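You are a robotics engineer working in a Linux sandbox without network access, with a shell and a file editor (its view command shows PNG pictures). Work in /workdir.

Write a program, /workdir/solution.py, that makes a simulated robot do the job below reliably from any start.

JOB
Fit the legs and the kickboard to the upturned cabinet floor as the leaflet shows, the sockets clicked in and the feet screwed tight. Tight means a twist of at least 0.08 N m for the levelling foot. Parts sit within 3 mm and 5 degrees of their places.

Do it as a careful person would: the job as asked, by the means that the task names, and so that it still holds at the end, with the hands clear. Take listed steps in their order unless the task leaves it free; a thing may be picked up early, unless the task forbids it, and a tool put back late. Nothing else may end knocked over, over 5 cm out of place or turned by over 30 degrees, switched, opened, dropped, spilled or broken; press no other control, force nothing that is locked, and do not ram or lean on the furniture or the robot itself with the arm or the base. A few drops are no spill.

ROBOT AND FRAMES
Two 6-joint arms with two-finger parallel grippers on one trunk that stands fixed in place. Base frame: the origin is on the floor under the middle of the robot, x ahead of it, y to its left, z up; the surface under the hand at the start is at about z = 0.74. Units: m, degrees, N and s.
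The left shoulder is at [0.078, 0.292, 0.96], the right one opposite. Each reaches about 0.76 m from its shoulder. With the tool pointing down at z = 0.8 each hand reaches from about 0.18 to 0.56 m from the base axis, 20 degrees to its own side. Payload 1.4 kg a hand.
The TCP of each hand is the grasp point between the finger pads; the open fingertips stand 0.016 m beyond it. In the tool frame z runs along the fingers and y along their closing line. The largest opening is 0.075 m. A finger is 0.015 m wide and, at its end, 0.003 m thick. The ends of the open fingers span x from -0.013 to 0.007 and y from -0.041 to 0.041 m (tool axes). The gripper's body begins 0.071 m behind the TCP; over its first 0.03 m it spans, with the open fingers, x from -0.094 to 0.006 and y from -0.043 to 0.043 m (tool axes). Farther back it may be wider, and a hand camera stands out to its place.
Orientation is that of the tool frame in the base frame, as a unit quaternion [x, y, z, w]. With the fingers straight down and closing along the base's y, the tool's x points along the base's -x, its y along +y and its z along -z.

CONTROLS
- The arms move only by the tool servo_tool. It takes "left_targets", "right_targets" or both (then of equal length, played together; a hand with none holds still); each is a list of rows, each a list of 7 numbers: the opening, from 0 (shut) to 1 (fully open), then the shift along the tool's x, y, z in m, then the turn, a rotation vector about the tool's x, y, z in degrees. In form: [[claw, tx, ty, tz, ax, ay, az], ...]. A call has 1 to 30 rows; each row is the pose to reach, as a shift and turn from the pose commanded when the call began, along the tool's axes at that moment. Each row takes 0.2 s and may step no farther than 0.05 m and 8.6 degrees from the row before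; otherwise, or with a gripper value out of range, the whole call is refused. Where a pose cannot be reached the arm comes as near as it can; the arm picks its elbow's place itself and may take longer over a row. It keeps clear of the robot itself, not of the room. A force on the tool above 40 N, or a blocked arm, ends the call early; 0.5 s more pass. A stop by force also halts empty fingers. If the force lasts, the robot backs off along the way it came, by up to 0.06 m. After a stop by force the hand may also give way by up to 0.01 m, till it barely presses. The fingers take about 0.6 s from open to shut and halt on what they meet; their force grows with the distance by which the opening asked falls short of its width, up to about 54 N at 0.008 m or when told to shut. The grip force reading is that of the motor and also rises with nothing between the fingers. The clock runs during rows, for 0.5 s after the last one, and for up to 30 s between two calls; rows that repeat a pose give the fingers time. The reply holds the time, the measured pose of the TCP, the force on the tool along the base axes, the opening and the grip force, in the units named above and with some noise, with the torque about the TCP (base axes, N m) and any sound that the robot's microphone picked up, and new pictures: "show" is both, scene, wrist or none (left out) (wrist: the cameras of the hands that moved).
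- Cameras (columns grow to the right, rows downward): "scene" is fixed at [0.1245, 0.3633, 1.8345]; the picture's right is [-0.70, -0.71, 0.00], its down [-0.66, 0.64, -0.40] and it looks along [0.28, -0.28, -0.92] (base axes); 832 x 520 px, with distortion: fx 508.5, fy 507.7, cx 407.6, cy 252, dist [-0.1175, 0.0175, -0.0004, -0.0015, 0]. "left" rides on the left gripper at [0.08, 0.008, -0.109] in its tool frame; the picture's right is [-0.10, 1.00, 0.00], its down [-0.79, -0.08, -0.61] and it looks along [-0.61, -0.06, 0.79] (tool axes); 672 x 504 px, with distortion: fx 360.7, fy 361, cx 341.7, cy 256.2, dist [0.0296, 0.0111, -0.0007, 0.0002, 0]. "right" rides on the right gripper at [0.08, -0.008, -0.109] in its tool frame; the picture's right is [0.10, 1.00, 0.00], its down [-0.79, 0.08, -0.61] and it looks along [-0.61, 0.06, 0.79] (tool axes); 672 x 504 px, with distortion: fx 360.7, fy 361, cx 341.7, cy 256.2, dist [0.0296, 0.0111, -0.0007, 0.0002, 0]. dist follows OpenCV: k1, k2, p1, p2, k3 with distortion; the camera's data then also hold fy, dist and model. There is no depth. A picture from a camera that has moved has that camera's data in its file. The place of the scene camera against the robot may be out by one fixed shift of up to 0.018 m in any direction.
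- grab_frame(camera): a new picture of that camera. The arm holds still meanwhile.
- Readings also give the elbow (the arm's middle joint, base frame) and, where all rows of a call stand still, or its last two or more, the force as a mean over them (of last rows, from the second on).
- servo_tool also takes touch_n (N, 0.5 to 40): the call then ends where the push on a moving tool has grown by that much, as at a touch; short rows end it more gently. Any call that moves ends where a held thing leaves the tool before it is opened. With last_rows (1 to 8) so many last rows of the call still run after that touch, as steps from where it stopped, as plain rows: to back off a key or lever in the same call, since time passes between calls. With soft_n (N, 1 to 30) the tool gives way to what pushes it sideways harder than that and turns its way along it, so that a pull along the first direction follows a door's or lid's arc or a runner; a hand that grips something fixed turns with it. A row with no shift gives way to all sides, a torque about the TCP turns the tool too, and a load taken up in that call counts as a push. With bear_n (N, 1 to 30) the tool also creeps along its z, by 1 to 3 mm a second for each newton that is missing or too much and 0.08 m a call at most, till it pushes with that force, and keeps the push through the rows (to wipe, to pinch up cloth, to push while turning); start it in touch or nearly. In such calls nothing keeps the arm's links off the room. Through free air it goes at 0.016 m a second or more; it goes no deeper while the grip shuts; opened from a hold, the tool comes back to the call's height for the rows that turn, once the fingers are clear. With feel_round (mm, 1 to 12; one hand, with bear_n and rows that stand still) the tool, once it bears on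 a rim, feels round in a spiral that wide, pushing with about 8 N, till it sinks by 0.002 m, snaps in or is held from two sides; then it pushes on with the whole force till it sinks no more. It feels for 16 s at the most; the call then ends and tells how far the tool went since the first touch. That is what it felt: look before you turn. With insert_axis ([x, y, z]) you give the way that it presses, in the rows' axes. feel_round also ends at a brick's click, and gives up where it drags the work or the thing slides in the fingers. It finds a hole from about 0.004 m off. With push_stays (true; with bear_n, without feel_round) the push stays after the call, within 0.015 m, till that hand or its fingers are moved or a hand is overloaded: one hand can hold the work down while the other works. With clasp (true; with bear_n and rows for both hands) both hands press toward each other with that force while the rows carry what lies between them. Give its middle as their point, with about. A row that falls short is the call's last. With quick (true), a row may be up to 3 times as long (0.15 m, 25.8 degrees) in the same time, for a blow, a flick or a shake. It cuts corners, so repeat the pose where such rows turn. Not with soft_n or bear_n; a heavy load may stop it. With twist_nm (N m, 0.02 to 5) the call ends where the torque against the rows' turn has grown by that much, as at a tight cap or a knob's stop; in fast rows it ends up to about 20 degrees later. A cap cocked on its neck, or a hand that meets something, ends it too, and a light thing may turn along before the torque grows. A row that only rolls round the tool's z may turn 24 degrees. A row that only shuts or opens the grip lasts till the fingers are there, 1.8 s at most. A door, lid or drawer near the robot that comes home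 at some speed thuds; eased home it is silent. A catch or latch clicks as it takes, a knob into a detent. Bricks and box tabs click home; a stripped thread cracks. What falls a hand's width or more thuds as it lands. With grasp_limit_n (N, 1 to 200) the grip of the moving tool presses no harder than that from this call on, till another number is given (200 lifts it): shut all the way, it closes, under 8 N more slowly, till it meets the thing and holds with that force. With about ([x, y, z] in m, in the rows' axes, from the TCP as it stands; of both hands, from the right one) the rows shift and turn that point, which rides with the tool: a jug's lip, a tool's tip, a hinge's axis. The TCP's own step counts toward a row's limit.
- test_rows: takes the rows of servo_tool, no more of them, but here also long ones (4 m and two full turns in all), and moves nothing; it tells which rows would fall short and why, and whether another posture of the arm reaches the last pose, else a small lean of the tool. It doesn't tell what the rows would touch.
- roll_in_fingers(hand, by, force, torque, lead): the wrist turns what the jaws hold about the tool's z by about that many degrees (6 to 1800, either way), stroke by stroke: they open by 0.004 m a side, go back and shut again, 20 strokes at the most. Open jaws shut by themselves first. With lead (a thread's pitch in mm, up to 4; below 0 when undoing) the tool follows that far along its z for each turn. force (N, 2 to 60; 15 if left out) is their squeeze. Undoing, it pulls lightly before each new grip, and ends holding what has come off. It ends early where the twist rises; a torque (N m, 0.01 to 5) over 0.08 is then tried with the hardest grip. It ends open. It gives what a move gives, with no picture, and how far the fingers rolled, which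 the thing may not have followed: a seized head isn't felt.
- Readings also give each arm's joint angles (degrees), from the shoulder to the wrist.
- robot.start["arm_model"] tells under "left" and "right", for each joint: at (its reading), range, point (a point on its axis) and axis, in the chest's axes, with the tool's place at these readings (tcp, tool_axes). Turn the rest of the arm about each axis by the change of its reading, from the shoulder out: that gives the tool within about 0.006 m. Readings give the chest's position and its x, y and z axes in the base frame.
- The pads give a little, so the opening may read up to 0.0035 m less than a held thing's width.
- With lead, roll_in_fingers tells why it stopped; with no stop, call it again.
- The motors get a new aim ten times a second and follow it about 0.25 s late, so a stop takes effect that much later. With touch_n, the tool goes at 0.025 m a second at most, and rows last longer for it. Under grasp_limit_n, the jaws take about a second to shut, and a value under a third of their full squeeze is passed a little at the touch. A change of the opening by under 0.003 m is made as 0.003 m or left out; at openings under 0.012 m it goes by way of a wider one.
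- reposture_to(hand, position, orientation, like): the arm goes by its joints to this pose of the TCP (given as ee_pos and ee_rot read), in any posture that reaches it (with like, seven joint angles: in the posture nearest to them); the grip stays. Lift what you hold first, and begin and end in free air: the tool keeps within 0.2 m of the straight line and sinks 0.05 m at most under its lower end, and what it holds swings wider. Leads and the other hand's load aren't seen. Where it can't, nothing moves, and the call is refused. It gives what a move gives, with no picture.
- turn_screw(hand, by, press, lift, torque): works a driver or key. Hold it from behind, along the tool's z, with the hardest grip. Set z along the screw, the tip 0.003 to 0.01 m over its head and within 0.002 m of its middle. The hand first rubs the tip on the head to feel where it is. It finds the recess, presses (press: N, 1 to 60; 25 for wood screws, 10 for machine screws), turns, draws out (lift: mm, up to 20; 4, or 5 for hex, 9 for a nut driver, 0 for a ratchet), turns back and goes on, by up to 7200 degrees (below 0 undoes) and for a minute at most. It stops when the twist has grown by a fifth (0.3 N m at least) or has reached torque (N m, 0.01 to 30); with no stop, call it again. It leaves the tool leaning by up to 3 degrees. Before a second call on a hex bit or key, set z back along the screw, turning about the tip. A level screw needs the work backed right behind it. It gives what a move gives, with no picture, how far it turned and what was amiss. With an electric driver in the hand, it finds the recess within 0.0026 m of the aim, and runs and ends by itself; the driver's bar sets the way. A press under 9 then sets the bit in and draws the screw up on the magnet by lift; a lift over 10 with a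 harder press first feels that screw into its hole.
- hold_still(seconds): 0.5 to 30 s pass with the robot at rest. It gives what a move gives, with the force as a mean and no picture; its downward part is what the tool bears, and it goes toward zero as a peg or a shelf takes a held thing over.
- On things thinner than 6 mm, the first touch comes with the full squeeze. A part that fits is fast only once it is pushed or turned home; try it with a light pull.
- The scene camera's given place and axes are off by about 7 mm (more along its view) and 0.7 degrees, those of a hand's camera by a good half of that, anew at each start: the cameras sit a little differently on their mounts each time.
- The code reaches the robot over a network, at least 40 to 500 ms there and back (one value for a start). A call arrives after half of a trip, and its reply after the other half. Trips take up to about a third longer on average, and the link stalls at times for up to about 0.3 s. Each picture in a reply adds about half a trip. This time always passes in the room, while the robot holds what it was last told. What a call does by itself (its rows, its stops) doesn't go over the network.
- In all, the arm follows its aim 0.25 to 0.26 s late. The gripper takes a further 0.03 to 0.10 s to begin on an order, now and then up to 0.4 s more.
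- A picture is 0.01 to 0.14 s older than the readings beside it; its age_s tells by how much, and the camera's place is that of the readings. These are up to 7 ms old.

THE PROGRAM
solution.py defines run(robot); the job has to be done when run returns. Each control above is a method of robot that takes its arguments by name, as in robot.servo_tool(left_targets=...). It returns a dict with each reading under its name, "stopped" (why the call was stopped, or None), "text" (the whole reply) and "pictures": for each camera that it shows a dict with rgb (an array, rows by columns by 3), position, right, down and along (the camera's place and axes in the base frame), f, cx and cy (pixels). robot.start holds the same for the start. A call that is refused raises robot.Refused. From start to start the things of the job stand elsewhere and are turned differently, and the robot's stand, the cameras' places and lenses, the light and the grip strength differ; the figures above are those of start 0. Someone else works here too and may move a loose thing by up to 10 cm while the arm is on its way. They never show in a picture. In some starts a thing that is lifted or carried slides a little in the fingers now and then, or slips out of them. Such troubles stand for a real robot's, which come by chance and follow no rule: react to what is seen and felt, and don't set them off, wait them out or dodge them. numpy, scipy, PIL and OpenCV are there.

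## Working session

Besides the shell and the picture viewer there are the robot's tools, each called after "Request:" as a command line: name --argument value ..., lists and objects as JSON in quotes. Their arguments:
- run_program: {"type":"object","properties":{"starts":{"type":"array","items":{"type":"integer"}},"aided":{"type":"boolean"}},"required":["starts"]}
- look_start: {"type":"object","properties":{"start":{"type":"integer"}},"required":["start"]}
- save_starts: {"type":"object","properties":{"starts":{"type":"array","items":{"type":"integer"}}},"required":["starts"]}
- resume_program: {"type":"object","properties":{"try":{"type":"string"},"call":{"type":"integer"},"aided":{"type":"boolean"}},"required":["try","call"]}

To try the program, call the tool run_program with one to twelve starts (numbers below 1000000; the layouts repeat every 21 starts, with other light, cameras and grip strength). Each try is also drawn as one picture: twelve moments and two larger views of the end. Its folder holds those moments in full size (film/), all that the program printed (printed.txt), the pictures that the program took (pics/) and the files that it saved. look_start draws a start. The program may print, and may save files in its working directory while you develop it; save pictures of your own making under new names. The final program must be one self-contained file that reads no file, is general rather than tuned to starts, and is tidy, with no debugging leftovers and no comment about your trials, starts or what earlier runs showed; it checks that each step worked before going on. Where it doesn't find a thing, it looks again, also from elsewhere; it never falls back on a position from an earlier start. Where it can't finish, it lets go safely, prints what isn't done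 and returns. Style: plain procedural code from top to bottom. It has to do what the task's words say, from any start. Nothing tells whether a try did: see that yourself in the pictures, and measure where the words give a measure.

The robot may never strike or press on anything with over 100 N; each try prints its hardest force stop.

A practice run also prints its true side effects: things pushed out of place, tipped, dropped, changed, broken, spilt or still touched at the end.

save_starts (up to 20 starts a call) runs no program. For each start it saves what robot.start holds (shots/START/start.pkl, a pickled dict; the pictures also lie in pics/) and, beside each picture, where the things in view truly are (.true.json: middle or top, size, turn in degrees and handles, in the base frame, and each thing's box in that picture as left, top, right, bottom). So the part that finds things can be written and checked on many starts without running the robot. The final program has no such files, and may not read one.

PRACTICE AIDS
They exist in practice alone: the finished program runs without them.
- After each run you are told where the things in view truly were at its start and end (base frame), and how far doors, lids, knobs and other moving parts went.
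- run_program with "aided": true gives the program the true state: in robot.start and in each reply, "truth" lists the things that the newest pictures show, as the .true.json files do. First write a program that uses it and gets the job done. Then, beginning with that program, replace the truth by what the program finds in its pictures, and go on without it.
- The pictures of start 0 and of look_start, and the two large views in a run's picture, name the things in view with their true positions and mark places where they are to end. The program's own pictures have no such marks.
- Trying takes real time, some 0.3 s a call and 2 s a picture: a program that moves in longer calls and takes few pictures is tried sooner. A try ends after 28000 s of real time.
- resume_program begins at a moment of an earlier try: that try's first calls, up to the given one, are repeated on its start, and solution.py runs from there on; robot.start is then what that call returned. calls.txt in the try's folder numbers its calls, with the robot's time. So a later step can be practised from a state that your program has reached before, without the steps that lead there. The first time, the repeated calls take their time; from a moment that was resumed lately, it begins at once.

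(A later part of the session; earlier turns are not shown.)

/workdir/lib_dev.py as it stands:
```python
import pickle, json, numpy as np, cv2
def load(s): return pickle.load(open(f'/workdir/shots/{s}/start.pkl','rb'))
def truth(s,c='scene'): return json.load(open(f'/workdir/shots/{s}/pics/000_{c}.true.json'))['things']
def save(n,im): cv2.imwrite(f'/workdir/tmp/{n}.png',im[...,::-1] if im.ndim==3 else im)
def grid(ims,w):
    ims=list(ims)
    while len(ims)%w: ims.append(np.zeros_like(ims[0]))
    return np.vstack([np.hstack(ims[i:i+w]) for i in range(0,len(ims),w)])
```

```bash
cd /workdir && ls && wc -l src/*.py hooks.py exp3.py fake.py
```

```text
an1.py
an10.py
an11.py
an12.py
an13.py
an14.py
an2.py
an3.py
an4.py
an5.py
an6.py
an7.py
an8.py
an9.py
base0.py
base1.py
build.py
dev.py
exp1.py
exp2.py
exp3.py
exp4.py
fake.py
fg1.py
hooks.py
kin.py
lib_dev.py
pics
replay.py
runs
sh1.py
shapefit.py
sheet.py
shots
solution.py
src
start0
t_floor.py
tmp
  109 src/p00_head.py
  131 src/p10_shapes.py
  208 src/p20_vision.py
   97 src/p30_arm.py
  190 src/p40_moving.py
  225 src/p45_clearance.py
  226 src/p50_calibration.py
  145 src/p60_grasping.py
   66 src/p70_fitting.py
   74 hooks.py
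   43 exp3.py
   95 fake.py
 1609 total
```

```bash
cd /workdir && cat src/p00_head.py src/p10_shapes.py src/p20_vision.py
```

```text
"""Fit sockets, legs, clips, feet and kickboard to the upturned cabinet floor.

The hand cameras measure everything against edge models of the parts. The floor's holes and
edges also calibrate the arms, whose readings are some millimetres and degrees off.
"""
from itertools import combinations, permutations, product

import cv2
import numpy as np
from scipy import ndimage
from scipy.optimize import least_squares
from scipy.spatial import ConvexHull
from scipy.spatial.distance import cdist
from scipy.spatial.transform import Rotation

MM = 0.001
DEG = np.pi / 180
TABLE = 0.74
HANDS = ("left", "right")
SIDE = {"left": 1.0, "right": -1.0}
UP = np.array([0.0, 0.0, 1.0])


# ---------------------------------------------------------------- frames

def rot_about(axis, angle):
    """Turns about a base axis, one for each angle."""
    turn = np.zeros(np.shape(angle) + (3, 3))
    a, b = (axis + 1) % 3, (axis + 2) % 3
    turn[..., axis, axis] = 1
    turn[..., a, a] = turn[..., b, b] = np.cos(angle)
    turn[..., b, a] = np.sin(angle)
    turn[..., a, b] = -turn[..., b, a]
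    return turn


def rot_x(angle):
    return rot_about(0, angle)


def rot_y(angle):
    return rot_about(1, angle)


def rot_z(angle):
    return rot_about(2, angle)


def frame(turn=np.eye(3), place=(0, 0, 0)):
    pose = np.zeros(np.broadcast_shapes(turn.shape[:-2], np.shape(place)[:-1]) + (4, 4))
    pose[..., :3, :3], pose[..., :3, 3], pose[..., 3, 3] = turn, place, 1
    return pose


def inverse(pose):
    back = np.swapaxes(pose[..., :3, :3], -1, -2)
    return frame(back, -(back @ pose[..., :3, 3:])[..., 0])


def apply(pose, points):
    """Points carried by one pose, or the same points by each of many poses."""
    points = np.asarray(points, float)
    place = pose[..., None, :3, 3] if points.ndim > 1 else pose[..., :3, 3]
    return points @ np.swapaxes(pose[..., :3, :3], -1, -2) + place


def shifted(pose, by):
    return frame(pose[..., :3, :3], pose[..., :3, 3] + by)


def turn_of(vector):
    return cv2.Rodrigues(np.asarray(vector, float))[0]


def vector_of(turn):
    return Rotation.from_matrix(turn).as_rotvec()


def moved(pose, step):
    """The pose shifted and turned about its own origin, along the base axes."""
    return frame(turn_of(step[3:]) @ pose[:3, :3], pose[:3, 3] + step[:3])


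def step_between(old, new):
    turn = new[..., :3, :3] @ np.swapaxes(old[..., :3, :3], -1, -2)
    return np.concatenate([new[..., :3, 3] - old[..., :3, 3], vector_of(turn)], -1)


def yaw_of(pose):
    return np.arctan2(pose[1, 0] - pose[0, 1], pose[0, 0] + pose[1, 1])


def tilt_of(pose):
    return np.arccos(np.clip(pose[2, 2], -1, 1))


def wrap(angle, period=2 * np.pi):
    return (angle + period / 2) % period - period / 2


def unit(vector):
    return vector / (np.linalg.norm(vector, axis=-1, keepdims=True) + 1e-12)


def spread(millimetres, degrees):
    """Standard deviations of a pose step."""
    return np.r_[np.ones(3) * millimetres * MM, np.ones(3) * degrees * DEG]


# ---------------------------------------------------------------- shapes (in mm, z up from the base)

TOP, BLACK, GREY, WHITE, GREEN, WOOD, VOID, HOLE, HAND, RIM = range(10)


def solid(points, material, traced=True, sparse=1.0):
    """A convex piece with its faces and edges."""
    points = np.asarray(points, float) * MM
    hull = ConvexHull(points)
    edges, between = [], []
    for face, (corners, neighbours) in enumerate(zip(hull.simplices, hull.neighbors)):
        for k, other in enumerate(neighbours):
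            if face < other and hull.equations[face, :3] @ hull.equations[other, :3] < 1 - 1e-9:
                edges.append(points[np.delete(corners, k)])
                between.append((face, other))
    middle = points.mean(0)
    return {"points": points[hull.vertices], "faces": hull.equations, "edges": np.array(edges),
            "between": np.array(between), "planes": np.unique(hull.equations.round(8), axis=0),
            "middle": middle, "radius": np.linalg.norm(points - middle, axis=1).max(),
            "material": material, "traced": traced, "sparse": sparse}


def circle(radius, sides=32, x=0.0, y=0.0):
    angles = np.arange(sides) * 2 * np.pi / sides
    return np.c_[x + radius * np.cos(angles), y + radius * np.sin(angles)]


def rounded(half, radius, steps):
    """A square with rounded corners; with two steps they are cut off."""
    angles = np.linspace(0, np.pi / 2, steps)
    corner = half - radius + radius * np.c_[np.cos(angles), np.sin(angles)]
    return np.vstack([corner * (sx, sy) for sx in (-1, 1) for sy in (-1, 1)])


def layers(*pairs):
    return np.vstack([np.c_[shape, np.full(len(shape), z)] for shape, z in pairs])


def prism(shape, low, high):
    return layers((shape, low), (shape, high))


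def box(xs, ys, zs):
    return [(x, y, z) for x in xs for y in ys for z in zs]


def socket_shape(peg=4.5, low=10.0, plate=4.5, corner=6.5, boss=22.3, bevel=1.0, tip=1.0):
    pieces = [solid(layers((rounded(29 - bevel, corner - bevel, 5), low),
                           (rounded(29, corner, 5), low + bevel),
                           (rounded(29, corner, 5), low + plate - bevel),
                           (rounded(29 - bevel, corner - bevel, 5), low + plate)), BLACK),
              solid(layers((circle(boss), low + plate - 1), (circle(boss), 38 - bevel),
                           (circle(boss - bevel), 38)), BLACK)]
    for x, y in PEGS:
        pieces.append(solid(layers((circle(peg - tip, 12, x, y), 0), (circle(peg, 12, x, y), 1.5),
                                   (circle(peg, 12, x, y), low + 1)), BLACK))
    return pieces


def leg_shape(half=13.0, cut=4.2, spigot=20.0, bore=12.3, bevel=0.7, tip=0.5):
    return [solid(layers((rounded(half - tip, cut, 2), 0), (rounded(half, cut, 2), tip),
                         (rounded(half, cut, 2), spigot + 1)), BLACK),
            solid(layers((circle(16), spigot), (circle(16), 95 - bevel), (circle(16 - bevel), 95)),
                  BLACK),
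            solid(prism(circle(bore), 95, 95.05), VOID)]


def foot_shape(stem=10.0, neck=30.0, collar=17.0, knob=48.3, rim=26.7, bevel=1.5, tip=2.0):
    return [solid(layers((circle(stem - tip, 24), 0), (circle(stem, 24), tip),
                         (circle(stem, 24), neck + 1)), BLACK),
            solid(prism(circle(collar), neck, knob + 1), BLACK),
            solid(layers((circle(rim - bevel), knob), (circle(rim), knob + bevel),
                         (circle(rim), 64 - bevel), (circle(rim - bevel), 64)), BLACK)]


def clip_shape(inner=16.6, outer=20.4, gap=36.0, neck=3.8, head=10.4, back=35.2, end=38.2, cut=2.4):
    angles = (np.linspace(gap, 360 - gap, 19) - 90) * DEG
    ways = np.c_[np.cos(angles), np.sin(angles)]
    pieces = [solid(prism(np.vstack([ways[i:i + 2] * inner, ways[i:i + 2] * outer]), 0, 16), GREY)
              for i in range(18)]
    return pieces + [solid(box((-neck, neck), (inner + 1, back + 1), (0, 16)), GREY),
                     solid(box((-head, head), (back, end), (cut, 16 - cut))
                           + box((cut - head, head - cut), (back, end), (0, 16)), GREY)]


def floor_shape():
    return [solid(box((-170, 170), (-120, 120), (-0.05, 0)), WHITE, sparse=2.0),
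            solid(box((-169.9, 169.9), (-119.9, 119.9), (-16, -0.05)), RIM, traced=False),
            solid(prism(np.array([(-11.5, 72), (11.5, 72), (0, 89.5)]), 0, 0.05), HOLE)]


def board_shape(inner=5.3, outer=15.45, wall=3.6, lip=2.9, low=22.0, high=53.9, thick=8.1, proud=16.6,
                cut=2.4, rise=4.0):
    pieces = [solid(box((-170, 170), (-thick, thick), (0, 115)), GREEN, sparse=2.0)]
    for x, side in product((-115, 115), (-1, 1)):
        far, faces = x + side * outer, (-proud, lip - proud)
        pieces += [solid(box((far - side * wall, far), (lip - proud, -thick), (low, high)), BLACK),
                   solid(box((x + side * inner, far), faces, (low + rise, high))
                         + box((x + side * (inner + cut), far), faces, [low]), BLACK)]
    return pieces


def stand_shape(near=45.0, far=68.0, slot=10.0, wide=29.0, high=30.0, base=6.0):
    return [solid(box((-far, far), (-wide, wide), (0, base)), WOOD)] + [
        solid(box((a * near, a * far), (b * slot, b * wide), (base, high)), WOOD)
        for a, b in product((-1, 1), (-1, 1))]


def finger_shape(side):
    sections = [[(x, side * y, z) for x in (6.5, far) for y in (0, thick)]
                for z, far, thick in ((16, -4, 2), (0, -18, 5), (-28, -42, 15), (-44, -56, 20),
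                                      (-58, -70, 23), (-72, -94, 23))]
    return [solid(a + b, HAND, traced=False) for a, b in zip(sections, sections[1:])]


PEGS = [(x, y) for x in (-20, 20) for y in (-20, 20)]
SHAPES = {
    "socket": socket_shape(), "leg": leg_shape(), "foot": foot_shape(), "clip": clip_shape(),
    "floor": floor_shape(), "board": board_shape(), "stand": stand_shape(),
    "holes": [solid(prism(circle(4.7, 16, x, y), 0, 0.05), HOLE, sparse=0.7) for x, y in PEGS],
    "finger+": finger_shape(1), "finger-": finger_shape(-1),
    "palm": [solid(box((-94, 7), (-60, 60), (-100, -62)), HAND, traced=False)],
}


def hand_things(tool, opening):
    return [{"kind": "finger+", "pose": tool @ frame(place=(0, opening / 2, 0))},
            {"kind": "finger-", "pose": tool @ frame(place=(0, -opening / 2, 0))},
            {"kind": "palm", "pose": tool}]


# ---------------------------------------------------------------- edge fitting

# Nominal colours, as parts of the floor's white; a pair of them gives the channel of an edge.
COLOURS = np.array([[0.78, 0.67, 0.48], [0.18, 0.18, 0.19], [0.5, 0.52, 0.55], [1.0, 1.0, 1.0],
                    [0.52, 0.64, 0.54], [0.85, 0.62, 0.42], [0.03, 0.03, 0.03], [0.3, 0.26, 0.2],
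                    [0.2, 0.2, 0.2], [0.6, 0.5, 0.35]])


def edge_channels():
    """Per pair (inside, outside) the mix of colours that rises outward, or zeros."""
    table = np.zeros((len(COLOURS), len(COLOURS), 3))
    for a, b in ((BLACK, TOP), (BLACK, WHITE), (BLACK, GREEN), (BLACK, WOOD), (BLACK, GREY),
                 (BLACK, RIM), (GREY, WHITE), (GREEN, WHITE), (VOID, BLACK), (HOLE, WHITE),
                 (HOLE, WOOD), (TOP, WHITE), (RIM, WHITE), (WOOD, WHITE), (HAND, WHITE),
                 (HAND, TOP), (HAND, GREEN), (HAND, WOOD), (HAND, RIM)):
        table[a, b] = unit(COLOURS[b] - COLOURS[a])
    for a in (GREY, GREEN):
        for b in (TOP, WOOD, RIM):
            table[a, b] = (1.6, 0.0, -1.5) if a == GREY else (2.0, -1.7, 0.0)
    table[GREY, GREEN] = (-1.0, 2.0, -1.0)
    return table - table.transpose(1, 0, 2)


CHANNELS = edge_channels()


def make_view(picture, pose, white):
    return {"rgb": picture["rgb"].astype(np.float32) / np.float32(white), "pose": pose,
            "f": np.array([picture["f"], picture.get("fy", picture["f"])]),
            "centre": np.array([picture["cx"], picture["cy"]]),
            "dist": np.array(picture.get("dist", np.zeros(5)), float), "own": []}


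def to_pixels(view, xy):
    k1, k2, p1, p2, k3 = view["dist"]
    x, y = xy[..., 0], xy[..., 1]
    r = np.minimum(x * x + y * y, 2.0)
    gain = 1 + r * (k1 + r * (k2 + r * k3))
    bent = np.stack([x * gain + 2 * p1 * x * y + p2 * (r + 2 * x * x),
                     y * gain + 2 * p2 * x * y + p1 * (r + 2 * y * y)], -1)
    return bent * view["f"] + view["centre"]


def project(view, points):
    local = apply(inverse(view["pose"]), points)
    return to_pixels(view, local[..., :2] / np.maximum(local[..., 2:], 1e-3))


def to_rays(view, pixels):
    lens = np.array([[view["f"][0], 0, view["centre"][0]], [0, view["f"][1], view["centre"][1]],
                     [0, 0, 1]])
    xy = cv2.undistortPoints(np.array(pixels, float).reshape(-1, 1, 2), lens, view["dist"])[:, 0]
    return np.c_[xy, np.ones(len(xy))] @ view["pose"][:3, :3].T


def on_level(view, pixels, height):
    rays = to_rays(view, pixels)
    eye = view["pose"][:3, 3]
    return eye + rays * (height - eye[2]) / np.minimum(rays[:, 2:], -1e-3)


def inside_picture(view, pixels, margin):
    rows, columns = view["rgb"].shape[:2]
    return ((pixels > margin) & (pixels < np.array([columns, rows]) - 1 - margin)).all(-1)


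def cast(view, things, xy):
    """Material, depth and index of the thing that each ray meets first."""
    rays = np.c_[xy, np.ones(len(xy))]
    depth = np.full(len(rays), np.inf)
    material = np.full(len(rays), TOP)
    owner = np.full(len(rays), -1)
    ways = unit(rays)
    for index, thing in enumerate(things):
        pose = inverse(view["pose"]) @ thing["pose"]
        for piece in SHAPES[thing["kind"]]:
            middle = apply(pose, piece["middle"])
            along = ways @ middle
            near = np.nonzero((middle @ middle - along ** 2 < piece["radius"] ** 2)
                              & (along > -piece["radius"]))[0]
            if not len(near):
                continue
            normals = piece["planes"][:, :3] @ pose[:3, :3].T
            slope = rays[near] @ normals.T
            slope[np.abs(slope) < 1e-12] = 1e-12
            reach = (normals @ pose[:3, 3] - piece["planes"][:, 3]) / slope
            enter = np.where(slope < 0, reach, -np.inf).max(1)
            leave = np.where(slope > 0, reach, np.inf).min(1)
            hit = (enter < leave) & (enter > 0) & (enter < depth[near])
            depth[near[hit]], material[near[hit]] = enter[hit], piece["material"]
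            owner[near[hit]] = index
    return material, depth, owner


def outline(view, things, spacing):
    """Points on the outlines of the things' pieces (camera frame), and outward normals."""
    points, normals = [np.zeros((0, 3))], [np.zeros((0, 2))]
    for thing in things:
        pose = inverse(view["pose"]) @ thing["pose"]
        eye = inverse(pose)[:3, 3]
        for piece in SHAPES[thing["kind"]]:
            if not piece["traced"]:
                continue
            facing = piece["faces"][:, :3] @ eye + piece["faces"][:, 3] > 0
            rim = facing[piece["between"][:, 0]] != facing[piece["between"][:, 1]]
            ends = apply(pose, piece["edges"][rim])
            ends = ends[ends[:, :, 2].max(1) > 0.03]
            if not len(ends):
                continue
            length = np.linalg.norm(ends[:, 1] - ends[:, 0], axis=1)
            total = np.r_[0, np.cumsum(length)]
            middle = apply(pose, piece["middle"])
            gap = spacing * np.linalg.norm(middle) / view["f"][0] * piece["sparse"]
            marks = np.arange(gap / 2, total[-1], gap)
            which = np.searchsorted(total, marks) - 1
            way = ends[which, 1] - ends[which, 0]
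            spot = ends[which, 0] + way * ((marks - total[which]) / length[which])[:, None]
            plane = np.cross(spot, way)
            plane *= -np.sign(plane @ middle)[:, None]
            ahead = spot[:, 2] > 0.03
            points.append(spot[ahead])
            normals.append(unit(plane[ahead, :2]))
    return np.vstack(points), np.vstack(normals)


def visible_edges(view, things, others, reach, spacing=3.0):
    """Outline points that show a colour step: base frame place, normal and channel of each."""
    points, normals = outline(view, things, spacing)
    xy = points[:, :2] / points[:, 2:]
    keep = (np.abs(xy) < 1.3).all(1) & inside_picture(view, to_pixels(view, xy), reach + 3)
    points, normals, xy = points[keep], normals[keep], xy[keep]
    scene = things + others + view["own"]
    offsets = np.array([-1.0, 1.5, 3.0, -3.0 - reach, 3.0 + reach]) / view["f"][0]
    probes = (xy[None] + offsets[:, None, None] * normals[None]).reshape(-1, 2)
    material, depth, owner = (a.reshape(5, -1) for a in cast(view, scene, probes))
    channel = CHANNELS[material[0], material[1]]
    keep = (owner[0] >= 0) & (owner[0] < len(things)) & channel.any(1)
    keep &= (material[1] == material[2]) & (depth[0] > points[:, 2] - 0.02)
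    keep &= (depth[1] > points[:, 2] - 0.004) | (owner[1] == owner[0])
    keep &= ~((material == HAND) & (material[0] != HAND)).any(0)
    return apply(view["pose"], points[keep]), normals[keep], channel[keep]


def find_steps(view, points, normals, channel, reach):
    """How far along its normal each edge lies in the picture (pixels), and its strength."""
    ticks = np.arange(-reach - 3, reach + 3.01, 0.5)
    across = normals[:, ::-1] * (1, -1)
    line = project(view, points)[:, None] + ticks[None, :, None] * normals[:, None]
    profile = 0
    for side in (-1.0, 0.0, 1.0):
        spots = (line + side * across[:, None]).astype(np.float32)
        profile = profile + cv2.remap(view["rgb"], spots[..., 0], spots[..., 1], cv2.INTER_LINEAR,
                                      borderMode=cv2.BORDER_REPLICATE) / 3
    slope = ndimage.gaussian_filter1d((profile * channel[:, None]).sum(2), 1.6, order=1) * 2
    peak = (slope[:, 6:-6] >= slope[:, 5:-7]) & (slope[:, 6:-6] > slope[:, 7:-5])
    score = slope[:, 6:-6] * peak * np.exp(-0.5 * (ticks[6:-6] / reach) ** 2)
    best = score.argmax(1) + 6
    rows = np.arange(len(best))
    before, at, after = slope[rows, best - 1], slope[rows, best], slope[rows, best + 1]
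    fine = np.clip((after - before) / np.maximum(2 * (2 * at - before - after), 1e-9), -1, 1)
    return ticks[best] + 0.5 * fine, np.where(score.max(1) > 0, at, 0.0)


def edge_rows(view, points, normals, origin):
    """Pixels along each normal per shift and turn of the points about the origin."""
    local = apply(inverse(view["pose"]), points)
    xy = local[:, :2] / local[:, 2:]
    pull = np.c_[normals, -(normals * xy).sum(1)] * view["f"][0] / local[:, 2:]
    pull = pull @ view["pose"][:3, :3].T
    return np.c_[pull, np.cross(points - origin, pull)]


def fit_edges(views, things, others, slack, reaches=(10, 5, 3, 2), centre=None, spacing=3.0):
    """Move the things as one until their outlines lie on the pictures' edges.

    slack gives the deviations allowed from centre (left out: the first thing's pose). The result
    holds the first thing's pose, the information on it, and the share of edges that agree.
    """
    pose = things[0]["pose"]
    centre = pose if centre is None else centre
    prior = np.diag(1 / np.asarray(slack) ** 2)
    result = {"pose": pose, "info": np.zeros((6, 6)), "share": 0.0, "count": 0}
    for reach in reaches:
        change = pose @ inverse(things[0]["pose"])
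        placed = [{"kind": t["kind"], "pose": change @ t["pose"]} for t in things]
        terms = []
        for view in views:
            points, normals, channel = visible_edges(view, placed, others, reach, spacing)
            if len(points):
                miss, strength = find_steps(view, points, normals, channel, reach)
                terms.append(np.c_[edge_rows(view, points, normals, pose[:3, 3]), miss,
                                   np.clip(strength / 0.012 - 0.3, 0, 1)])
        if sum(map(len, terms)) < 8:
            return dict(result, share=0.0, count=0)
        terms = np.vstack(terms)
        rows, miss, clear = terms[:, :6], terms[:, 6], terms[:, 7]
        back, step = step_between(pose, centre), np.zeros(6)
        for width in np.geomspace(reach, max(0.12 * reach, 0.35), 6):
            weight = clear / (1 + ((miss - rows @ step) / width) ** 2) ** 2
            info = (rows.T * weight) @ rows / max(0.7, 0.15 * reach) ** 2
            pull = rows.T @ (weight * miss) / max(0.7, 0.15 * reach) ** 2
            step = np.linalg.solve(info + prior, pull + prior @ back)
        pose = moved(pose, step)
        agree = (np.abs(miss - rows @ step) < 0.9) & (clear > 0.3)
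        result = {"pose": pose, "info": info, "share": agree.mean(), "count": int(agree.sum())}
    return result
```

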